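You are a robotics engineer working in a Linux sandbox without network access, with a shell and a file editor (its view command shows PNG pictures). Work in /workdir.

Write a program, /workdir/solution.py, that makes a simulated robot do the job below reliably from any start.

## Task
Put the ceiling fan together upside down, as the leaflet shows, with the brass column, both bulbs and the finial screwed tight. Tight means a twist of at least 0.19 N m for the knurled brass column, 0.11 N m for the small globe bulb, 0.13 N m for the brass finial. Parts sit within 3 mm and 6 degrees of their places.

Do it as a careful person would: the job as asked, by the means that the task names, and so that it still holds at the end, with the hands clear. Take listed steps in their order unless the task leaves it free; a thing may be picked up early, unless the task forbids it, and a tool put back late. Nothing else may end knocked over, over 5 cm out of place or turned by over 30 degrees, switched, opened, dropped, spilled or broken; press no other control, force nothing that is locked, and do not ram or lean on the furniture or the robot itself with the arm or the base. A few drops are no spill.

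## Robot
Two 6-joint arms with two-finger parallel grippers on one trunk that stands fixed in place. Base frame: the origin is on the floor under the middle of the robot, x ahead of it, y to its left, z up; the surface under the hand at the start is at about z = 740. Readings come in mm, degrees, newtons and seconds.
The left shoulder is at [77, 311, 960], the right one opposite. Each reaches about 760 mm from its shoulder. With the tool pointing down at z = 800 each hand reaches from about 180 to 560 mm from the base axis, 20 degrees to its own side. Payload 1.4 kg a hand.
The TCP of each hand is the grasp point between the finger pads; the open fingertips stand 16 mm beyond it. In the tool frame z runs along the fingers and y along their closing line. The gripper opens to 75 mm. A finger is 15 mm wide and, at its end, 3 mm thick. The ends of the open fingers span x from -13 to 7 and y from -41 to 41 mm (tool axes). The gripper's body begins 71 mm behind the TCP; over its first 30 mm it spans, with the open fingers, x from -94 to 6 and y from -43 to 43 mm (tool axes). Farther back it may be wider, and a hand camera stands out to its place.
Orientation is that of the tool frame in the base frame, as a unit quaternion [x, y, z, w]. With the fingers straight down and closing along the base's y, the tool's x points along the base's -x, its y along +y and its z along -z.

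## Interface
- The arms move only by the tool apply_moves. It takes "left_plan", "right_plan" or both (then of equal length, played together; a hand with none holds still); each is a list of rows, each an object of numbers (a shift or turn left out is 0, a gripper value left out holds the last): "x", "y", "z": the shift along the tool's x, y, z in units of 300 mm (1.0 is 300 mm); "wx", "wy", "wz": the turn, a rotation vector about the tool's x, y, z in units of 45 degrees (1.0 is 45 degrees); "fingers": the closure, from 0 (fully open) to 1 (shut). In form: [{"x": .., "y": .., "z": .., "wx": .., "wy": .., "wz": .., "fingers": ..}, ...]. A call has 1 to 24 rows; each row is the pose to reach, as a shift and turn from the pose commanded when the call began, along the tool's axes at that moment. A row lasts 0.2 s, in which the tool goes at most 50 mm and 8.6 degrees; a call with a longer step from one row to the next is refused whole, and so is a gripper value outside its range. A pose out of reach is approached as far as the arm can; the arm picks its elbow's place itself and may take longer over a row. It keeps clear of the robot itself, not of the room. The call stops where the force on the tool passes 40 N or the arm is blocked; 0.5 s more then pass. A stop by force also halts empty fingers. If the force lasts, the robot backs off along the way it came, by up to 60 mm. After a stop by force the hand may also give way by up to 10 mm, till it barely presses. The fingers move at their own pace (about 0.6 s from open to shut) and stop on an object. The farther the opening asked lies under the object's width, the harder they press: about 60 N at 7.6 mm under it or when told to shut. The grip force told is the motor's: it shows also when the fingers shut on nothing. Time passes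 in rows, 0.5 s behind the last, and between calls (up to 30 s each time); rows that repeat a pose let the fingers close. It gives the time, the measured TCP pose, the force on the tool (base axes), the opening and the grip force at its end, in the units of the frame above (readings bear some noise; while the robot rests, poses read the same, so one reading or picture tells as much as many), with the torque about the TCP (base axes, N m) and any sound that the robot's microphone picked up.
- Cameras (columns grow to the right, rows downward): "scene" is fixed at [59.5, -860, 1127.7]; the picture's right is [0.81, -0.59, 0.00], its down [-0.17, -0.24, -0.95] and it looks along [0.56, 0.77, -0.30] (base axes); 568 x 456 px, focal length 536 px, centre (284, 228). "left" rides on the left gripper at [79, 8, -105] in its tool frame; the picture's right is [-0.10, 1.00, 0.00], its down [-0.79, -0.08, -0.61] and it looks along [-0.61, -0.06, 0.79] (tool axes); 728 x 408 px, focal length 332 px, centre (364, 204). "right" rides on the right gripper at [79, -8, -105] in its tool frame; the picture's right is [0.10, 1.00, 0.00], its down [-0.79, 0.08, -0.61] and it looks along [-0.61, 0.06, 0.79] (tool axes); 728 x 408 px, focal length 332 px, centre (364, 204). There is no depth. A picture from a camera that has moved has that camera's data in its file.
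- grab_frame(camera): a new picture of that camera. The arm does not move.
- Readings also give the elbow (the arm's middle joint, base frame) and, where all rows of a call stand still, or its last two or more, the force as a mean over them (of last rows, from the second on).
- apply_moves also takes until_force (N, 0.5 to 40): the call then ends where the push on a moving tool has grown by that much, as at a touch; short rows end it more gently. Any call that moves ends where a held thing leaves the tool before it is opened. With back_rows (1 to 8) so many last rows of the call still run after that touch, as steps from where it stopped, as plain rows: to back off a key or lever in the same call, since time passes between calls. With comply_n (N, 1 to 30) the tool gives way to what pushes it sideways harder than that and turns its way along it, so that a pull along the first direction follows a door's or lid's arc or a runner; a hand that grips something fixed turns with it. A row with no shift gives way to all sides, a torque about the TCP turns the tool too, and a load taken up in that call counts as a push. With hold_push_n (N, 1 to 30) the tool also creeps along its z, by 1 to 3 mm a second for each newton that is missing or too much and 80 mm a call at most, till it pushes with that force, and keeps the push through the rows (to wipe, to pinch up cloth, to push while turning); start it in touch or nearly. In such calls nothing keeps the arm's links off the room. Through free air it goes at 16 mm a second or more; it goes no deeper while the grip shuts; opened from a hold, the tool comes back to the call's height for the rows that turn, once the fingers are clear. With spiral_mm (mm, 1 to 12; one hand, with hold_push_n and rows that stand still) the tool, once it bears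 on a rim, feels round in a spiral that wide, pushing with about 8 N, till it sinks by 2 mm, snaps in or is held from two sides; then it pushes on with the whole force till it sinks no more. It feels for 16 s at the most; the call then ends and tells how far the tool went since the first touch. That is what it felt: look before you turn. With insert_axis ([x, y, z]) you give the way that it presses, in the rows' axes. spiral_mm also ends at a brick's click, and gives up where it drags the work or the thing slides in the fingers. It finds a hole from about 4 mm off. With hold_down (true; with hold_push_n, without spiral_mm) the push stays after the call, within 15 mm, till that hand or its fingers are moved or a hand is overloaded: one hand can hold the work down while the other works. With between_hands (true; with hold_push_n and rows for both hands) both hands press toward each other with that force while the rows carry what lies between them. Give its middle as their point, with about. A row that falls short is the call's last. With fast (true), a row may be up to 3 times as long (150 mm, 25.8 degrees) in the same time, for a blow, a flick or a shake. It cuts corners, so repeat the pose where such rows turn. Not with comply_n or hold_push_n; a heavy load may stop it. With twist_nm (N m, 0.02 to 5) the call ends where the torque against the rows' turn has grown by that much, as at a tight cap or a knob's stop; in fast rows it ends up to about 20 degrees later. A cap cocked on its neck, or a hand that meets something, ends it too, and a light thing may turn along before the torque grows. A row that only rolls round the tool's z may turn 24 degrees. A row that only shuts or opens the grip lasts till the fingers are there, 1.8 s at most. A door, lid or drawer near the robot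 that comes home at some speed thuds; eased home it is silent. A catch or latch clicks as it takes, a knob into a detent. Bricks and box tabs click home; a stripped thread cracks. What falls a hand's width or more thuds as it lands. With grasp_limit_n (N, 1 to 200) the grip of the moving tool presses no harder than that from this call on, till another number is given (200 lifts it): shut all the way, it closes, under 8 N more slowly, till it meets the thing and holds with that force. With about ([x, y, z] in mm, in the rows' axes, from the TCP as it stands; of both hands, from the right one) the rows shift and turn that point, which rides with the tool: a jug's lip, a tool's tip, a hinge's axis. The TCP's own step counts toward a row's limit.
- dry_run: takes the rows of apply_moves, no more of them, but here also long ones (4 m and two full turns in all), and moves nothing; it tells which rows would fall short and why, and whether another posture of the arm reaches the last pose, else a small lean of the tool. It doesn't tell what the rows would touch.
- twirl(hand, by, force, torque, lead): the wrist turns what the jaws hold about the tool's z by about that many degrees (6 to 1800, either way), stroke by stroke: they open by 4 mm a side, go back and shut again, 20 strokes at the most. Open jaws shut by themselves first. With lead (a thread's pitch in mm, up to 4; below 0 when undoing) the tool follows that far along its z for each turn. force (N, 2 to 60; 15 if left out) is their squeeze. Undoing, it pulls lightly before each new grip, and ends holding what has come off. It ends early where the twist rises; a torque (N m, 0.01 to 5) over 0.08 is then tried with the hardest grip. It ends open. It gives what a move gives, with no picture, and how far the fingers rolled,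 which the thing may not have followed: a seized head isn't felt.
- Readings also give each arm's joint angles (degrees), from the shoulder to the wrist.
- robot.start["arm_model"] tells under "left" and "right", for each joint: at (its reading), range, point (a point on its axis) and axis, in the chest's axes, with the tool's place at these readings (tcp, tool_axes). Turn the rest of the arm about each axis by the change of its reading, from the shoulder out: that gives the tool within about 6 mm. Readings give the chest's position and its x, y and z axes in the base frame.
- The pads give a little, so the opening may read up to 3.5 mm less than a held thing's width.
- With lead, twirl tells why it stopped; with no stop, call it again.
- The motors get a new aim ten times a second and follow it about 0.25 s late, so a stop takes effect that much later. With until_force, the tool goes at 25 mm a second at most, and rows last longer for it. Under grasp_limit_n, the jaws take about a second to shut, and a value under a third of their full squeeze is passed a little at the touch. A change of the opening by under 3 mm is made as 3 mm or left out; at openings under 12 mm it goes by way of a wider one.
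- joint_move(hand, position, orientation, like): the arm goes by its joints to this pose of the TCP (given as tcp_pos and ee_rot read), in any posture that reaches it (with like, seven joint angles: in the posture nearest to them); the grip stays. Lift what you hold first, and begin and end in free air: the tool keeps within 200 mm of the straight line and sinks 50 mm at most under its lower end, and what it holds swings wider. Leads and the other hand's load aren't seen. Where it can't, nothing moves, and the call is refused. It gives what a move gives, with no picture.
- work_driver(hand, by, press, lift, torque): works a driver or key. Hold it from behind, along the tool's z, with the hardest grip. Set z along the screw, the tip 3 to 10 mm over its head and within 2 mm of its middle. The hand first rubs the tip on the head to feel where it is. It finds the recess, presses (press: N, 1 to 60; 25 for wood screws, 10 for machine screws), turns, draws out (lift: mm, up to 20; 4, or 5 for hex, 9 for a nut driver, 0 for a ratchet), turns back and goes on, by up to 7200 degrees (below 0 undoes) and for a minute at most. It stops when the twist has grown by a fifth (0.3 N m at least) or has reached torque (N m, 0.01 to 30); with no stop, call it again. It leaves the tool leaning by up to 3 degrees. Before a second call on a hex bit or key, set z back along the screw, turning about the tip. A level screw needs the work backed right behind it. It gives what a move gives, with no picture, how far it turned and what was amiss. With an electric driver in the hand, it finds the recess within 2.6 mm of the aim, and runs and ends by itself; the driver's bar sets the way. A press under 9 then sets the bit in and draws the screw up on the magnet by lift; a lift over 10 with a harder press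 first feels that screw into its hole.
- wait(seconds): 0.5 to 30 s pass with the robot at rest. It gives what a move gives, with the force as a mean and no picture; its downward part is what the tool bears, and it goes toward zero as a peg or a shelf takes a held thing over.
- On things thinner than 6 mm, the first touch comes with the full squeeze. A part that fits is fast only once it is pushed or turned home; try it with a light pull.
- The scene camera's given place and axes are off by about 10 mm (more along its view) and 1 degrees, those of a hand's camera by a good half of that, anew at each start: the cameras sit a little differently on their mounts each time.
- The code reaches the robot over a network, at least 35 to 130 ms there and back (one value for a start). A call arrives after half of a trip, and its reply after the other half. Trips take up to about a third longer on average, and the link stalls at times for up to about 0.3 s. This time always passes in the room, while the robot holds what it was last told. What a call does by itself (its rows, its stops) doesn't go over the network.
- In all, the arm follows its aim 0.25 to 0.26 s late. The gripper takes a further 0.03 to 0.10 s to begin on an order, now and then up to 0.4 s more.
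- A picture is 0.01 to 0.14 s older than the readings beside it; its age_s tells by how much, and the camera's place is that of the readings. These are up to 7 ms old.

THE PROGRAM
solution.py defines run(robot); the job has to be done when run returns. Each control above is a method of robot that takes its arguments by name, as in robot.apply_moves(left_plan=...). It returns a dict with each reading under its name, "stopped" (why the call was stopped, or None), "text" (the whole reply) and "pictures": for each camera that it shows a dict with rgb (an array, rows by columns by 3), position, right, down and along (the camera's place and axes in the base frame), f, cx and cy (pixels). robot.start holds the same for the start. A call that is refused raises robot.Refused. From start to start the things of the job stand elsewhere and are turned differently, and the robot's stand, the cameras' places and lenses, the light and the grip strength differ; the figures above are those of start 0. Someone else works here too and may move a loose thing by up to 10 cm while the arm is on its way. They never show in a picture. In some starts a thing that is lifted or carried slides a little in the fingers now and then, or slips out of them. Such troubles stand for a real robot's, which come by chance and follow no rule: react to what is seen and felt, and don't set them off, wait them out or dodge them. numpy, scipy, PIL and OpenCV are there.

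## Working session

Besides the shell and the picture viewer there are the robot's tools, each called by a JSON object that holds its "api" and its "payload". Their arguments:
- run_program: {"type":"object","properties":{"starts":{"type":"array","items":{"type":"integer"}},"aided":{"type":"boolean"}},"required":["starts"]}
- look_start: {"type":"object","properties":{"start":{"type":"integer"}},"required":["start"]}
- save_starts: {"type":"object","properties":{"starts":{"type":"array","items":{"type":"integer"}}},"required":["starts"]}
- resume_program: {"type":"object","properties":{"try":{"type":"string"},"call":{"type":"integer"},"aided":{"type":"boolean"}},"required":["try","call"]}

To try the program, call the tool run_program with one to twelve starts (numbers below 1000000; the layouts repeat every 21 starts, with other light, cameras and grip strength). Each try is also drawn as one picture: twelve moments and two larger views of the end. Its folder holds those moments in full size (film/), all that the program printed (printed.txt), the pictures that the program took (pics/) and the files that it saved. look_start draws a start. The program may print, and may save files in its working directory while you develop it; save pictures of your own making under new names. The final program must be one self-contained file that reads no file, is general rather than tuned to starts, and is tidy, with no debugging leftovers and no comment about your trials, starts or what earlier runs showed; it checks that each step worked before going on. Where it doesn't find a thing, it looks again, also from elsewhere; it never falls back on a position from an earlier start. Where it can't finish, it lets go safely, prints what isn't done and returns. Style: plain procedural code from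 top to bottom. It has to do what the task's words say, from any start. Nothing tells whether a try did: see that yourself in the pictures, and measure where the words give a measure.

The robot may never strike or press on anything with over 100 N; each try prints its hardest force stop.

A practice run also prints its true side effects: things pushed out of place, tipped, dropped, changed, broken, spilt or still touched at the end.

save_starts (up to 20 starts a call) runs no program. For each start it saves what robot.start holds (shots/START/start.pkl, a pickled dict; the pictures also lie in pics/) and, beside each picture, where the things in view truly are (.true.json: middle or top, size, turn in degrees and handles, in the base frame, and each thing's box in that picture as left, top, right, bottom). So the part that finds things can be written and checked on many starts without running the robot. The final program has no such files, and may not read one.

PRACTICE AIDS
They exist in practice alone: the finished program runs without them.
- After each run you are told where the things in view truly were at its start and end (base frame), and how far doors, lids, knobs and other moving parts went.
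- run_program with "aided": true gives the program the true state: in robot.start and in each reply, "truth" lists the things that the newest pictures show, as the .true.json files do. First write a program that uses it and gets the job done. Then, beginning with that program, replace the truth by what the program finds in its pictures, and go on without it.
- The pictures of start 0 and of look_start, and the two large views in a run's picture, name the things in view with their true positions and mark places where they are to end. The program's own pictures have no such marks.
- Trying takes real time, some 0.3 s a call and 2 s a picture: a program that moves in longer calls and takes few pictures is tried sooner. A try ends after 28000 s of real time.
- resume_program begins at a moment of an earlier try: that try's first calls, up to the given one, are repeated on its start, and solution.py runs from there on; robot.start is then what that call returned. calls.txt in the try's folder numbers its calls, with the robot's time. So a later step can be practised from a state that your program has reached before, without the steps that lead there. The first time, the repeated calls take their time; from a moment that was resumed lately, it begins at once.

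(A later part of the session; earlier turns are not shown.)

```bash
cd /workdir; cat src/a_geom.py src/b_shapes.py src/c_parts.py
```

```text
from functools import lru_cache
from types import SimpleNamespace

import cv2
import numpy as np
from scipy.sparse.csgraph import dijkstra
from scipy.spatial import ConvexHull
from scipy.spatial.transform import Rotation

X, Y, Z = np.eye(3)
job = SimpleNamespace()     # all that is known of the robot and the parts


class Failed(Exception):
    """A step that did not work."""


# ---------------------------------------------------------------- geometry
# Poses are 4 x 4 matrices, or stacks of them; lengths are in mm and angles in degrees.

def length(v):
    return np.linalg.norm(v, axis=-1)


def unit(v):
    v = np.asarray(v, float)
    return v / np.maximum(length(v), 1e-9)[..., None]


def shift(x, y=None, z=None):
    vector = np.asarray(x if y is None else (x, y, z), float)
    pose = np.tile(np.eye(4), vector.shape[:-1] + (1, 1))
    pose[..., :3, 3] = vector
    return pose


def turn(vector, about=None):
    """The rotation by a rotation vector, about the origin or a given point."""
    vector = np.asarray(vector, float)
    pose = shift(0 * vector)
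    matrices = Rotation.from_rotvec(np.radians(vector.reshape(-1, 3))).as_matrix()
    pose[..., :3, :3] = matrices.reshape(vector.shape + (3,))
    return pose if about is None else shift(about) @ pose @ shift(-np.asarray(about))


def spin(axis, angles, about=None):
    return turn(np.multiply.outer(angles, axis), about)


def turn_of(pose):
    return np.degrees(Rotation.from_matrix(pose[..., :3, :3]).as_rotvec())


def nudge(six, about=(0, 0, 0)):
    """A turn about a point and a shift, as one pose."""
    return shift(six[..., :3]) @ turn(six[..., 3:], about)


def six_of(pose):
    return np.concatenate([pose[..., :3, 3], turn_of(pose)], -1)


def inv(pose):
    return np.linalg.inv(pose)


def rotate(pose, vectors):
    return np.asarray(vectors, float) @ pose[..., :3, :3].swapaxes(-1, -2)


def apply(pose, points):
    turned = rotate(pose, points)
    return turned + (pose[..., :3, 3] if np.ndim(points) == 1 else pose[..., None, :3, 3])


def heading(v):
    return np.degrees(np.arctan2(v[..., 1], v[..., 0]))


def toward(angle):
    angle = np.radians(angle)
    return np.stack([np.cos(angle), np.sin(angle), 0 * angle], -1)


def wrap(angle, period=360.0):
    return (angle + period / 2) % period - period / 2


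def angle_between(a, b):
    return np.degrees(np.arccos(np.clip((unit(a) * unit(b)).sum(-1), -1, 1)))


def tool_pose(point, yaw, pitch):
    """Fingers down at pitch 0, and level toward yaw at pitch 90."""
    return shift(point) @ spin(Z, yaw) @ spin(Y, 180 - np.asarray(pitch))


# ---------------------------------------------------------------- shapes
# A shape lists what a camera can see of a part: points on its sharp edges
# (place, tangent, both faces' normals, spacing, tone), points on the outline
# of its round bodies, and convex solids that hide what lies behind them.
# The tone is -1 for a body darker than its surroundings, else 0.

def edge_points(a, b, normal_1, normal_2, step, tone):
    count = max(1, int(length(b - a) / step + 0.37))
    along = ((np.arange(count) + 0.5) / count)[:, None]
    rest = np.r_[unit(b - a), normal_1, normal_2, length(b - a) / count, tone]
    return np.hstack([a + along * (b - a), np.tile(rest, (count, 1))])


def hull_planes(points):
    planes = ConvexHull(points).equations
    return planes[np.sort(np.unique(planes.round(4) + 0.0, axis=0, return_index=True)[1])]


def prism(bottom, top, step=3.0, tone=0, solid=True, sides=True):
    """A body between two polygons, both listed anticlockwise from above."""
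    bottom, top = np.asarray(bottom, float), np.asarray(top, float)
    up = unit(np.cross(top - top.mean(0), np.roll(top, -1, 0) - top).sum(0))
    walls = unit(np.cross(np.roll(bottom, -1, 0) - bottom, top - bottom))
    edges = []
    for i, wall in enumerate(walls):
        k = (i + 1) % len(walls)
        edges.append(edge_points(top[i], top[k], wall, up, step, tone))
        edges.append(edge_points(bottom[i], bottom[k], wall, -up, step, tone))
        if sides:
            edges.append(edge_points(bottom[i], top[i], wall, walls[i - 1], step, tone))
    return dict(edges=np.vstack(edges), rounds=[], solids=[np.vstack([bottom, top])] if solid else [])


def rectangle(x0, x1, half_y, z):
    return np.array([[x0, -half_y, z], [x1, -half_y, z], [x1, half_y, z], [x0, half_y, z]], float)


def block(x0, x1, half_y, z0, z1, **options):
    return prism(rectangle(x0, x1, half_y, z0), rectangle(x0, x1, half_y, z1), **options)


def outline(corners, facing=Z, step=2.5):
    """A closed line on a face, such as the mouth of a hole."""
    pairs = zip(corners, np.roll(corners, -1, 0))
    return dict(edges=np.vstack([edge_points(a, b, facing, facing, step, 0) for a, b in pairs]), rounds=[], solids=[])


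def circle(radius, z, normal_1=(0, 1), normal_2=None, step=2.5, tone=0):
    """A round edge; its faces' normals are given as (outward, upward)."""
    count = 4 * max(3, int(1.57 * radius / step + 0.37))
    out = toward(np.arange(count) * 360 / count)
    normals = [out * n[0] + Z * n[1] for n in (normal_1, normal_1 if normal_2 is None else normal_2)]
    rest = np.tile([2 * np.pi * radius / count, tone], (count, 1))
    return dict(edges=np.hstack([out * radius + Z * z, np.cross(Z, out), *normals, rest]), rounds=[], solids=[])


def lathe(profile, sharp=(), step=2.5, tone=0, solid=True):
    """A convex round body from (radius, z) pairs, upward; sharp lists the pairs that are edges."""
    profile = np.asarray(profile, float)
    runs = np.diff(profile, axis=0)
    normals = np.vstack([[0, -1], unit(runs[:, ::-1] * [1, -1]), [0, 1]])
    rows = []
    for start, run, normal in zip(profile, runs, normals[1:]):
        count = max(1, int(length(run) / step + 0.37))
        rows += [np.r_[start + run * (k + 0.5) / count, normal, length(run) / count, tone] for k in range(count)]
    ring = toward(np.arange(0, 360, 22.5))
    corners = np.vstack([ring * max(r, 0.1) + Z * z for r, z in profile])
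    body = dict(edges=np.zeros((0, 14)), rounds=[(np.eye(4), np.array(rows))], solids=[corners] if solid else [])
    return join(body, *[circle(*profile[i], normals[i], normals[i + 1], step, tone) for i in sharp])


def cylinder(radius, z0, z1, **options):
    return lathe([(radius, z0), (radius, z1)], sharp=(0, 1), **options)


def bulk(shape):
    """The shape as an obstacle only, with no lines."""
    return dict(shape, edges=shape["edges"][:0], rounds=[])


def moved(shape, pose):
    edges = shape["edges"].copy()
    edges[:, :12] = rotate(pose, edges[:, :12].reshape(-1, 3)).reshape(-1, 12)
    edges[:, :3] += pose[:3, 3]
    return dict(edges=edges, rounds=[(pose @ at, rows) for at, rows in shape["rounds"]],
                solids=[apply(pose, corners) for corners in shape["solids"]])


def join(*shapes):
    return dict(edges=np.vstack([s["edges"] for s in shapes]), rounds=sum((s["rounds"] for s in shapes), []),
                solids=sum((s["solids"] for s in shapes), []))


def contour(shape, eye):
    """Points, tangents, outward normals, spacings and tones of the shape's lines, and which ones face the eye."""
    edges = shape["edges"]
    sight = unit(eye - edges[:, :3])
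    facing_1, facing_2 = (sight * edges[:, 6:9]).sum(1), (sight * edges[:, 9:12]).sum(1)
    rim = np.minimum(facing_1, facing_2) < 0
    rows = [np.c_[edges[:, :6], edges[:, 6:9] + edges[:, 9:12], edges[:, 12], edges[:, 13] * rim]]
    shown = [np.maximum(facing_1, facing_2) > 0.06]
    for at, profile in shape["rounds"]:
        local = apply(inv(at), eye)
        radius, z, outward, upward = profile[:, :4].T
        cosine = (radius - upward * (local[2] - z) / np.maximum(outward, 1e-3)) / max(np.hypot(*local[:2]), 1e-3)
        for side in (-1, 1):
            angle = np.arctan2(local[1], local[0]) + side * np.arccos(np.clip(cosine, -1, 1))
            out = np.c_[np.cos(angle), np.sin(angle), 0 * angle]
            points = apply(at, out * radius[:, None] + Z * z[:, None])
            normals = rotate(at, out * outward[:, None] + Z * upward[:, None])
            rows.append(np.c_[points, unit(np.cross(normals, eye - points)), normals, profile[:, 4:]])
            shown.append(np.abs(cosine) < 1)
    return np.vstack(rows), np.concatenate(shown)


def hulls(shape):
    """The planes, middle and radius of each solid."""
    if "hulls" not in shape:
        shape["hulls"] = [(hull_planes(c), c.mean(0), length(c - c.mean(0)).max()) for c in shape["solids"]]
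    return shape["hulls"]


def hidden(points, eye, shape, margin):
    """Which points lie behind the shape's solids, grown by a margin; all in the shape's frame."""
    behind = np.zeros(len(points), bool)
    rays = eye - points
    ways = unit(rays)
    for planes, middle, radius in hulls(shape):
        offset = middle - eye
        near = np.flatnonzero((offset @ offset - (ways @ offset) ** 2 < (radius + margin) ** 2) & ~behind)
        if len(near):
            depth = margin - points[near] @ planes[:, :3].T - planes[:, 3]
            rate = rays[near] @ planes[:, :3].T
            reach = depth / np.where(np.abs(rate) < 1e-9, 1e-9, rate)
            enter = np.where(rate < 0, reach, 0).max(1)
            leave = np.where(rate >= 0, reach, 1).min(1)
            behind[near] = np.maximum(enter, 0) < np.minimum(leave, 1)
    return behind


def skin(shape, step):
    """Points spread over the faces of the shape's solids."""
    points = []
    for corners in shape["solids"]:
        for a, b, c in corners[ConvexHull(corners).simplices]:
            count = int(2 * max(length(b - a), length(c - a), length(c - b)) / step) + 1
            u, v = np.tril_indices(count + 1)
            points.append(a + np.outer(u, b - a) / count + np.outer(v, c - b) / count)
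    points = np.vstack([*shape["solids"], *points])
    return points[np.unique(np.floor(points / step), axis=0, return_index=True)[1]]


# ---------------------------------------------------------------- the parts and the hands
# A round part has its origin at the middle of its lower end, as it sits in the fan.

TABLE, FELT = 740.0, 749.0
SOCKET_AT, SOCKET_TOP, COLLAR_TOP, SPINDLE_TOP, STUD_TOP = 52.0, 85.5, 100.6, 160.0, 172.0
LAMP_AT, LAMP_TOP = 47.1, 24.9


def motor_shape():
    socket = join(block(-13.7, 13.7, 12.7, 61.9, SOCKET_TOP, tone=-1), outline(rectangle(-9.2, 9.2, 7.8, SOCKET_TOP)))
    return join(bulk(lathe([(66.5, 0), (86.2, 20), (86.2, 43), (70.1, 61.9)])),
                circle(86.2, 29, (1, 0), step=6), circle(86.2, 36.7, (1, 0), step=6),
                circle(70.1, 61.9, step=5), cylinder(20, 61.9, COLLAR_TOP),
                *[moved(socket, spin(Z, angle) @ shift(SOCKET_AT * X)) for angle in (45, 135, 225, 315)],
                block(-5.87, 5.87, 5.87, COLLAR_TOP, 157.6, tone=-1),
                lathe([(4.4, SPINDLE_TOP), (4.4, STUD_TOP)], sharp=(1,)))


def paddle_shape():
    """Its origin is where the peg leaves the bar, which runs along x."""
    root = 10.7 * toward(np.array([180, 210, 240, 270])) + [63.3, -23.7, 0]
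    tip = 34.6 * toward(np.array([270, 292, 315, 338, 360])) + [222.5, -10, 0]
    half = np.vstack([root, tip])
    rim = np.vstack([half, half[::-1] * [1, -1, 1]])
    blade = moved(prism(rim - 3.8 * Z, rim, step=5, sides=False), shift(-0.85 * Z) @ spin(X, 11.6))
    return join(block(-9.6, 126.6, 8.7, 0, 12.4), block(-8, 8, 6.5, -20, 0), blade)


def pan_shape():
    lamp = join(cylinder(10.2, 3, LAMP_TOP, tone=-1), circle(7.4, LAMP_TOP))
    return join(bulk(cylinder(83.3, 0, 3)), circle(83.3, 11.2, (1, 0), (0, 1), step=5), circle(83.3, 0, (1, 0), step=5),
                block(-16, 16, 16, 3, 25.9), outline(rectangle(-6.1, 6.1, 6.1, 25.9)),
                moved(lamp, shift(LAMP_AT * Y)), moved(lamp, shift(-LAMP_AT * Y)))


def bulb_shape():
    globe = 16 * toward(np.arange(-30, 91, 10))[:, :2] + [0, 38.6]
    return join(lathe([(5.3, 1), (5.3, 11)], sharp=(0,)), bulk(lathe([(5.3, 11), (6.9, 18.3)])),
                lathe([(6.9, 18.3), *globe]))


def board_shape():
    """The felt board, with the stands and blocks on it; its origin is at the middle of its top."""
    stand = block(-13.9, 13.9, 12.5, 0, 24.4)
    rest = join(block(-14.8, 14.8, 14.8, 0, 15.8), circle(6.6, 15.8))
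    return join(block(-245, 245, 520, -9, 0, step=12, solid=False),
                *[moved(stand, shift(-200.3, y, 0)) for y in (-450, -325, 325, 450)],
                moved(rest, shift(-40, -170, 0)), moved(rest, shift(0, -235, 0)),
                moved(bulk(cylinder(4, 0, 8)), shift(-190, 45, 0)))


SHAPES = dict(
    board=board_shape(), motor=motor_shape(), paddle=paddle_shape(), pan=pan_shape(), bulb=bulb_shape(),
    cover=join(lathe([(67.9, 0), (67.9, 2.8), (28.4, 10.8)], step=4), circle(67.9, 2.8, step=5),
               cylinder(27, 10.8, 33.8), circle(9.5, 33.8)),
    column=join(cylinder(12.05, 0, 56), lathe([(2.74, 56), (2.74, 100.9)], sharp=(1,))),
    shade=join(lathe([(77.8, 0), (77.9, 25), (77.3, 45), (70.8, 63), (57.2, 78), (31.1, 87), (18.8, 89.9)],
                     sharp=(0,), step=5), cylinder(18.85, 89.9, 104.1), circle(3.15, 104.1)),
    washer=join(cylinder(17, 0, 8.8, tone=-1), circle(4.1, 8.8)),
    finial=join(lathe([(11.8, 0), (11.8, 14.8), (4.5, 22.6)], sharp=(0,)), circle(4.15, 0, (0, -1)),
                lathe([(4.3, 23.5), (4.3, 28)])))
MIDDLES = dict(board=0 * Z, motor=85 * Z, paddle=80 * X, pan=15 * Z, bulb=36 * Z, cover=20 * Z, column=35 * Z,
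               shade=85 * Z, washer=4.4 * Z, finial=9 * Z)
WEIGHTS = dict(paddle=1.0, cover=2.2, pan=2.5, column=1.1, bulb=0.2, shade=2.0, washer=0.1, finial=0.5)


def kind_of(name):
    return name.split()[0]


def mirror(hand):
    return np.array([1, 1 if hand == "left" else -1, 1])


def nominal_mount(hand):
    """The pose of the hand's camera in the tool's frame."""
    side = mirror(hand)[1]
    mount = shift(79, 8 * side, -105)
    axes = np.c_[[-0.1 * side, 1, 0], [-0.79, -0.08 * side, -0.61], [-0.61, -0.06 * side, 0.79]]
    mount[:3, :3] = Rotation.from_matrix(axes).as_matrix()
    return mount


def finger_outline(hand, opening):
    """The lines of the open fingers as the hand's own camera sees them, each with the finger on one side."""
    runs = [(1, [(4.8, 2, 15.9), (4.8, 6.9, -11.1), (5, 21.8, -47.1), (3.4, 23.8, -51), (2.7, 24.2, -65)]),
            (1, [(-46.1, 1, -28.1), (-8.4, -1, 13.7), (5, -0.4, 16.9)]),
            (1, [(5.7, -31.6, -63.3), (5.5, -9.5, -63.2)]),
            (-1, [(-62, -25.8, -61.4), (5.4, -25.5, -61.4), (5.6, -25.4, -53.5), (5.3, -8, -11.2), (5, -3.5, 15.4),
                  (4.3, -1.2, 17.5), (-8.2, -0.6, 14.8), (-56, -3.3, -39.2)]),
            (0, [(-1.7, -17.9, -69.8), (-1.7, 1.9, -69.8)])]
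    edges = []
    for side, corners in runs:
        corners = (np.array(corners) + Y * side * opening / 2) * mirror(hand)
        for a, b in zip(corners, corners[1:]):
            sight = unit(nominal_mount(hand)[:3, 3] - a)
            out = unit(np.cross(sight, b - a)) * mirror(hand)[1]
            edges.append(edge_points(a, b, unit(out + sight), unit(out - sight), 2.5, -1))
    return dict(edges=np.vstack(edges), rounds=[], solids=[])


@lru_cache(maxsize=None)
def gripper_shape(opening):
    """The fingers and the gripper's body, in the tool's frame."""
    sections = np.array([[(x, y, z) for x in (back, 5.5) for y in (0, thick)] for z, back, thick in
                         [(16, -9, 2.5), (-11, -31, 7), (-35, -53, 17), (-50, -80, 24), (-62, -94, 25.5)]])
    pieces = [np.vstack(pair) + Y * opening / 2 for pair in (sections[:2], sections[1:4], sections[3:])]
    body = block(-94, 6, 45, -101, -62)
    return dict(bulk(body), solids=pieces + [piece * [1, -1, 1] for piece in pieces] + body["solids"])


def wrist_shape(hand):
    """The gripper's motor and the camera on its rod, in the tool's frame."""
    return bulk(join(moved(cylinder(32, -200, -101), shift(-44 * X)), block(-15, 85, 10, -140, -115),
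                     moved(block(-12, 12, 12, -24, -1.5), nominal_mount(hand))))


WRISTS = {hand: wrist_shape(hand) for hand in ("left", "right")}
ARM_SHAPES = {1: bulk(block(-35, 35, 45, 0, 300)), 3: bulk(block(-80, 35, 38, -30, 105)),
              2: bulk(prism(rectangle(-95, 35, 45, -35), rectangle(-95, -25, 42, 280)))}
```

```bash
cd /workdir; cat src/d_edges.py src/e_kin.py src/f_track.py
```

```text
# ---------------------------------------------------------------- fitting shapes to pictures
# Poses here are in the camera's frame. Blinds are the (shape, pose, margin) of what may hide a shape.

def prepare(picture):
    """Adds what the edge search needs to a camera's picture."""
    smooth = cv2.GaussianBlur(picture["rgb"].astype(np.float32), (0, 0), 0.7)
    channels = cv2.transform(smooth, np.array([[1 / 3, 1 / 3, 1 / 3], [1, -1, 0], [0, 1, -1]]))
    slopes = [cv2.Sobel(channels, cv2.CV_32F, *d, scale=0.125) for d in ((1, 0), (0, 1))]
    given = shift(picture["position"])
    given[:3, :3] = Rotation.from_matrix(np.c_[picture["right"], picture["down"], picture["along"]]).as_matrix()
    return dict(rgb=smooth, floor=1.5 + 0.025 * channels[..., 0], slopes=slopes, given=given, f=picture["f"],
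                centre=np.array([picture["cx"], picture["cy"]]) - 0.5)


def project(picture, points):
    return points[..., :2] / np.maximum(points[..., 2:], 1.0) * picture["f"] + picture["centre"]


def inside(picture, pixels, border=3):
    height, width = picture["floor"].shape
    return ((pixels > border) & (pixels < [width - 1 - border, height - 1 - border])).all(-1)


def sample(image, pixels):
    pixels = pixels.astype(np.float32)
    return cv2.remap(image, pixels[..., 0], pixels[..., 1], cv2.INTER_LINEAR, borderMode=cv2.BORDER_REPLICATE)


def visible_lines(picture, shape, pose, blinds):
    """The points on the shape's lines that the picture can show; their tangents keep the shape on one side."""
    rows, shown = contour(shape, inv(pose)[:3, 3])
    points = apply(pose, rows[:, :3])
    keep = np.flatnonzero(shown & (points[:, 2] > 25) & inside(picture, project(picture, points)))
    for other, other_pose, margin in [(shape, pose, -0.4), *blinds]:
        back = inv(other_pose)
        keep = keep[~hidden(apply(back, points[keep]), back[:3, 3], other, margin)]
    rows = rows[keep]
    side = (np.cross(rows[:, 3:6], rows[:, :3] - inv(pose)[:3, 3]) * rows[:, 6:9]).sum(1)
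    lines = dict(points=rows[:, :3], tangents=rows[:, 3:6] * np.where(side < 0, -1, 1)[:, None], tones=rows[:, 10])
    return dict(lines, weights=np.minimum(1, length(trace(picture, lines, pose)[1]) * rows[:, 9] / 4))


def trace(picture, lines, pose):
    """The pixels of the lines' points, and their outward normals, as long as a millimetre of line."""
    points = apply(pose, lines["points"])
    pixels = project(picture, points)
    along = project(picture, points + rotate(pose, lines["tangents"])) - pixels
    return pixels, along[..., ::-1] * [1, -1]


def edge_candidates(picture, pixels, normals, tones, reach):
    """Offsets along each normal at which the contrast peaks, and how much each is like such an edge."""
    steps = np.arange(-reach - 1, reach + 1.1, 1.0)
    pixels = pixels[:, None] + steps[:, None] * normals[:, None]
    slope_x, slope_y = (sample(slope, pixels) for slope in picture["slopes"])
    across = slope_x * normals[:, None, :1] + slope_y * normals[:, None, 1:]
    contrast = length(across)
    aligned = contrast ** 2 / ((slope_x ** 2 + slope_y ** 2).sum(2) + 0.3)
    likeness = contrast ** 2 / (contrast ** 2 + sample(picture["floor"], pixels) ** 2) * aligned ** 4
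    likeness *= np.where(across[..., 0] * tones[:, None] > 0, 0.15, 1.0)
    before, here, after = contrast[:, :-2], contrast[:, 1:-1], contrast[:, 2:]
    peak = (here > before) & (here >= after)
    offsets = steps[1:-1] + peak * 0.5 * (before - after) / np.minimum(before - 2 * here + after, -1e-6)
    return offsets, peak * likeness[:, 1:-1] * np.sqrt(here / (here.max(1, keepdims=True) + 1e-6))


def edge_distances(picture):
    """For 24 directions, each pixel's distance to an edge that gets lighter that way; then to one of either sense."""
    if "distances" not in picture:
        slopes = [(slope * (100 / picture["floor"][..., None])).astype(np.int16) for slope in picture["slopes"]]
        rows, columns = np.nonzero(cv2.Canny(*slopes, 60, 110, L2gradient=True))
        slope = np.stack([s[rows, columns] for s in picture["slopes"]], -1)
        strongest = slope[np.arange(len(rows)), length(slope).argmax(1)]
        direction = heading(strongest) + 180 * ((strongest * slope[:, 0]).sum(1) < 0)
        maps = []
        for angle in range(0, 360, 15):
            blank, these = np.ones(picture["floor"].shape, np.uint8), np.abs(wrap(direction - angle)) < 16
            blank[rows[these], columns[these]] = 0
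            maps.append(cv2.convertScaleAbs(cv2.distanceTransform(blank, cv2.DIST_L2, 3).clip(0, 60), alpha=4))
        picture["distances"] = np.stack(maps + [np.minimum(maps[k], maps[k - 12]) for k in range(24)])
    return picture["distances"]


def overlap(picture, lines, poses, slack):
    """The share of the lines that lies within about slack pixels of a like edge, for each of the poses."""
    pixels, normals = trace(picture, lines, poses)
    seen = inside(picture, pixels)
    layer = np.round(heading(normals) / 15).astype(int) % 24 + 24 * (lines["tones"] == 0)
    columns, rows = np.moveaxis(np.round(pixels).astype(int) * seen[..., None], -1, 0)
    closeness = np.exp(-0.5 * (np.arange(256) / 4 / slack) ** 2)[edge_distances(picture)[layer, rows, columns]]
    return np.where(seen, closeness, 0.25) @ lines["weights"] / lines["weights"].sum()


def pixel_rates(picture, lines, pose, middle):
    """How far each line point moves along its normal as the shape is nudged about its middle."""
    pixels, normals = trace(picture, lines, pose)
    probes = project(picture, apply(nudge(0.01 * np.eye(6), middle) @ pose, lines["points"]))
    return pixels, unit(normals), 100 * ((probes - pixels) * unit(normals)).sum(-1).T


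def search(picture, lines, pose, middle, prior, blur):
    """The likeliest nudges of the shape, by drawing from the prior and closing in on the best draws."""
    some = {key: values[::1 + len(values) // 90] for key, values in lines.items()}
    root, dice = np.linalg.cholesky(prior), np.random.default_rng(0)
    parents, scale = np.zeros((1, 6)), 1.3
    while True:
        draws = parents[np.arange(900) % len(parents)] + dice.normal(size=(900, 6)) * scale
        draws[:len(parents)] = parents
        slack = max(1.3, 0.3 * blur * scale)
        scores = 40 * overlap(picture, some, nudge(draws @ root.T, middle) @ pose, slack) - (draws ** 2).sum(1) / 2
        order = np.argsort(-scores)
        if blur * scale < 2:
            return draws[order[:8]].mean(0) @ root.T
        parents, scale = draws[order[:int(6 + 40 * scale)]], scale * 0.45


def align(picture, shape, pose, middle, prior, blinds):
    """Nudges a shape onto the picture's edges, given the covariance of that nudge.

    Returns the nudge, its new covariance, the amount of line in view and the share of it that matches.
    """
    six, firmness = np.zeros(6), np.linalg.inv(prior)
    lines = visible_lines(picture, shape, pose, blinds)
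    if lines["weights"].sum() < 4:
        return six, prior, 0.0, 0.0
    rates = pixel_rates(picture, lines, pose, middle)[2]
    blur = np.sqrt(np.average(((rates @ prior) * rates).sum(1), weights=lines["weights"]))
    if blur > 1.5:
        six = search(picture, lines, pose, middle, prior, blur)
    for stage, width in enumerate((2.0, 1.3, 0.9, 0.7)):
        now = nudge(six, middle) @ pose
        if stage in (0, 2):
            lines = visible_lines(picture, shape, now, blinds)
        if lines["weights"].sum() < 4:
            return 0 * six, prior, 0.0, 0.0
        pixels, normals, rates = pixel_rates(picture, lines, now, middle + six[:3])
        offsets, likeness = edge_candidates(picture, pixels, normals, lines["tones"], int(2.5 * width + 1.5))
        step = np.zeros(6)
        for _ in range(5):
            share = likeness * np.exp(-0.5 * ((offsets - (rates @ step)[:, None]) / width) ** 2)
            total = share.sum(1)
            aims = (share * offsets).sum(1) / (total + 1e-9)
            trust = lines["weights"] * total / (total + 0.2) / (0.5 + width ** 2)
            normal = firmness + rates.T @ (rates * trust[:, None])
            step = np.linalg.solve(normal, rates.T @ (aims * trust) - firmness @ six)
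        six = np.r_[six[:3] + step[:3], turn_of(turn(step[3:]) @ turn(six[3:]))]
    return six, np.linalg.inv(normal), lines["weights"].sum(), np.average(total.clip(0, 1), weights=lines["weights"])


# ---------------------------------------------------------------- the arms' joints
# Both arms are alike. Each link has an offset and an axis; the fifth angle counts from straight ahead.

HANDS = ("left", "right")
SHOULDERS = dict(left=np.array([60.0, 300, 960]), right=np.array([60.0, -300, 960]))
LINKS = [(0 * X, Z), (20 * X, Y), (264 * Z, Y), (245 * Z - 60 * X, Y), (74.2 * Z, X), (0 * X, Z)]
TOOL = np.array([44, 0, 166.1])
LOWEST, HIGHEST = np.array([-120, -88, 22, -88, -88, -118]), np.array([120, 118, 175, 88, 88, 118])


def link_poses(hand, angles):
    """The poses of the six links and the tool."""
    poses = [shift(SHOULDERS[hand])]
    for k, (offset, axis) in enumerate(LINKS):
        poses.append(poses[-1] @ shift(offset) @ spin(axis, angles[..., k]))
    return np.stack(poses[1:] + [poses[-1] @ shift(TOOL)], -3)


def joint_angles(hand, tool):
    """The angles that give this pose of the tool; out of reach, the elbow comes out straight."""
    wrist = apply(tool, -TOOL) - SHOULDERS[hand]
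    swing = heading(wrist)
    axes = spin(Z, -swing) @ tool
    lean = np.arctan2(axes[..., 0, 2], axes[..., 2, 2])
    out = length(wrist[..., :2]) - 20 - 74.2 * np.sin(lean)
    up = wrist[..., 2] - 74.2 * np.cos(lean)
    upper, fore = 264, np.hypot(60, 245)
    elbow = np.arccos(np.clip((out ** 2 + up ** 2 - upper ** 2 - fore ** 2) / (2 * upper * fore), -1, 1))
    shoulder = np.arctan2(out, up) - np.arctan2(fore * np.sin(elbow), upper + fore * np.cos(elbow))
    elbow = elbow + np.arctan2(60, 245)
    angles = [np.radians(swing), shoulder, elbow, lean - shoulder - elbow,
              -np.arcsin(np.clip(axes[..., 1, 2], -1, 1)), np.arctan2(axes[..., 1, 0], axes[..., 1, 1])]
    return wrap(np.degrees(np.stack(angles, -1)))


def joint_axes(poses):
    return np.stack([rotate(poses[..., k, :, :], axis) for k, (_, axis) in enumerate(LINKS)], -2)


def joint_torques(poses, point, force, moment=0 * Z):
    """What a force (N) at a point and a moment (N m) come to at each joint."""
    levers = (np.asarray(point)[..., None, :] - poses[..., :6, :3, 3]) / 1000
    return (joint_axes(poses) * (np.cross(levers, force) + moment)).sum(-1)


# ---------------------------------------------------------------- keeping track
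# One Kalman filter holds the errors of both arms, of the cameras' mounts and of every part's pose.
# Each frame rides on a parent: the world, a hand or another part. Its error is a nudge about its
# middle along the parent's axes. An arm's errors are, per joint, an offset, a flex under load
# and a play that changes as it moves, and then a shift of its shoulder.

ARM_MEAN = np.r_[np.zeros(6), [0, 0.02, 0.04, 0.5, 1.2, 0.3], np.zeros(9)]
PLAY = np.array([0.06, 0.06, 0.08, 0.15, 0.15, 0.15])
ARM_SPREAD = np.r_[[0.5, 0.6, 0.6, 3, 1.5, 2], [0.01, 0.04, 0.08, 0.3, 0.7, 0.5], PLAY, [8, 6, 6]]


def reserve(name, spread):
    """Gives a name its share of the filter, with errors that are independent of all others."""
    if name not in job.slots:
        job.slots[name] = slice(len(job.cov), len(job.cov) + len(spread))
        job.cov = np.pad(job.cov, (0, len(spread)))
    slot = job.slots[name]
    job.cov[slot] = job.cov[:, slot] = 0
    job.cov[slot, slot] = np.diag(np.square(spread))


def attach(name, parent, pose, spread):
    """Says where a frame is on its parent, and how far off that may be."""
    job.frames[name] = (parent, pose)
    reserve(name, spread)


def middle_of(name):
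    return MIDDLES.get(kind_of(name), 0 * Z)


def parts():
    return [name for name in job.frames if kind_of(name) in SHAPES]


def riders(parent):
    return [name for name in parts() if job.frames[name][0] == parent]


def load_torques(hand, poses):
    """The joint torques from the weight of what the hand holds."""
    torques = 0 * poses[..., :6, 0, 0]
    for name in riders(hand):
        point = apply(poses[..., 6, :, :] @ job.frames[name][1], middle_of(name))
        torques = torques + joint_torques(poses, point, -WEIGHTS[kind_of(name)] * Z)
    return torques


def weight_torques(hand, angles):
    """The joint torques from the weight of the arm and its load."""
    poses = link_poses(hand, angles)
    return (load_torques(hand, poses) + joint_torques(poses, apply(poses[..., 6, :, :], [-35, 0, -120]), -9 * Z)
            + joint_torques(poses, poses[..., 3, :3, 3], -12 * Z) * [1, 1, 1, 0, 0, 0])


def angle_errors(hand, angles):
    offsets, flex, play = job.errors[hand][:18].reshape(3, 6)
    return offsets + flex * weight_torques(hand, angles) + play


def true_links(hand, angles):
    """Where the links truly are when the joints read these angles."""
    return shift(job.errors[hand][18:]) @ link_poses(hand, angles + angle_errors(hand, angles))


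def angles_for(hand, tool):
    """What the joints have to read for the tool to be truly at this pose."""
    angles = joint_angles(hand, shift(-job.errors[hand][18:]) @ tool)
    return angles - angle_errors(hand, angles - job.errors[hand][:6])


def twist_map(pose):
    """Turns a small nudge along a pose's axes and about its origin into one in the base frame."""
    axes = pose[:3, :3]
    return np.block([[axes, np.radians(np.cross(pose[:3, 3], axes.T)).T], [0 * axes, axes]])


def pose_of_frame(name):
    if name in HANDS:
        return true_links(name, job.angles[name])[6]
    return np.eye(4) if name == "world" else pose_of_frame(job.frames[name][0]) @ job.frames[name][1]


def rates_of(name):
    """How a frame moves with each error in the filter."""
    if name == "world":
        return np.zeros((6, len(job.cov)))
    if name in HANDS:
        poses, rates = true_links(name, job.angles[name]), rates_of("world")
        twists = np.c_[np.radians(np.cross(poses[:6, :3, 3], joint_axes(poses))), joint_axes(poses)].T
        rates[:, job.slots[name]] = np.c_[twists, twists * weight_torques(name, job.angles[name]), twists, np.eye(6, 3)]
        return rates
    parent, pose = job.frames[name]
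    rates = rates_of(parent)
    rates[:, job.slots[name]] = twist_map(pose_of_frame(parent) @ shift(apply(pose, middle_of(name))))
    return rates


def correct(errors):
    for hand in HANDS:
        job.errors[hand] = job.errors[hand] + errors[job.slots[hand]]
    for name, (parent, pose) in job.frames.items():
        job.frames[name] = (parent, nudge(errors[job.slots[name]], apply(pose, middle_of(name))) @ pose)


def take_readings(reply):
    """Notes a reply's readings. The finely read TCP sharpens the rounded angles."""
    job.reply = reply
    for hand in HANDS:
        read = np.delete(reply[hand + "_joint angles"], 2) - [0, 0, 0, 0, 90, 0]
        angles = read * ([-1, 1, 1, 1, -1, -1] if hand == "left" else 1)
        poses = link_poses(hand, angles)
        rates = np.radians(np.cross(joint_axes(poses), poses[6, :3, 3] - poses[:6, :3, 3]))
        angles += rates @ np.linalg.solve(rates.T @ rates + np.eye(3), reply[hand + "_tcp_pos"] - poses[6, :3, 3])
        kept = np.exp(-max(0, np.abs(angles - job.angles.get(hand, angles)).max() - 0.2) / 12)
        play = job.slots[hand].start + np.arange(12, 18)
        job.errors[hand][12:18] *= kept
        job.cov[play] *= kept
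        job.cov[:, play] *= kept
        job.cov[play, play] += (1 - kept ** 2) * PLAY ** 2
        job.angles[hand] = angles


def opening_of(hand):
    return int(round(job.reply[hand + "_opening"]))


def bodies_of(hand, opening=None):
    """The shapes that move with an arm, each with the number of its link and its pose on that link."""
    gripper = gripper_shape(opening_of(hand) if opening is None else int(opening))
    return ([(shape, link, np.eye(4)) for link, shape in [*ARM_SHAPES.items(), (6, WRISTS[hand]), (6, gripper)]]
            + [(SHAPES[kind_of(name)], 6, job.frames[name][1]) for name in riders(hand)])


def arm_shapes(hand):
    links = true_links(hand, job.angles[hand])
    return [(shape, links[link] @ pose) for shape, link, pose in bodies_of(hand)[:5]]


def blinds_for(camera, name):
    """What may hide a part from a camera, in the base frame."""
    blinds = [(SHAPES[kind_of(other)], pose_of_frame(other), -0.4) for other in parts() if other != name]
    for hand in HANDS:
        blinds += [(*arm_shapes(hand)[4], 1.0)] if hand == camera else [(*body, 2.0) for body in arm_shapes(hand)]
    return blinds


def sight(picture, camera, name, enough=0.4):
    """Looks for a part about where it should be, and learns from it if it is there.

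    Returns the amount of its lines in view and the share of them that matches. A hand's name means its fingers.
    """
    for attempt in range(2):
        eye, pose = pose_of_frame(camera + " camera"), pose_of_frame(name)
        middle = apply(inv(eye) @ pose, middle_of(name))
        rates = inv(twist_map(eye @ shift(middle))) @ (rates_of(name) - rates_of(camera + " camera"))
        ray, far = unit(middle), length(middle)
        prior = rates @ job.cov @ rates.T + np.diag([(0.0006 * far) ** 2] * 3 + [0.25 ** 2] * 3)
        prior[:3, :3] += np.outer(ray, ray) * (0.005 * far) ** 2
        if name in HANDS:
            shape, blinds = finger_outline(name, opening_of(name)), []
        else:
            shape = SHAPES[kind_of(name)]
            blinds = [(other, inv(eye) @ at, margin) for other, at, margin in blinds_for(camera, name)]
        six, posterior, amount, share = align(picture, shape, inv(eye) @ pose, middle, prior, blinds)
        if share < enough:
            break
        gain = job.cov @ rates.T @ inv(prior)
        correct(gain @ six)
        if attempt or max(length(six[:3]) / 8, length(six[3:]) / 4) < 1:
            job.cov = job.cov - gain @ (prior - posterior) @ gain.T
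            job.cov = (job.cov + job.cov.T) / 2
            break
    return amount, share


def begin_tracking(start):
    job.slots, job.frames, job.angles, job.cov = {}, {}, {}, np.zeros((0, 0))
    job.errors = {hand: ARM_MEAN.copy() for hand in HANDS}
    for hand in HANDS:
        reserve(hand, ARM_SPREAD)
        attach(hand + " camera", hand, nominal_mount(hand), [5, 4, 6, 0.45, 0.45, 0.45])
    attach("scene camera", "world", prepare(start["pictures"]["scene"])["given"], [12, 12, 12, 1, 1, 1])
    take_readings(start)
    for hand in HANDS:
        sight(prepare(start["pictures"][hand]), hand, hand)
```

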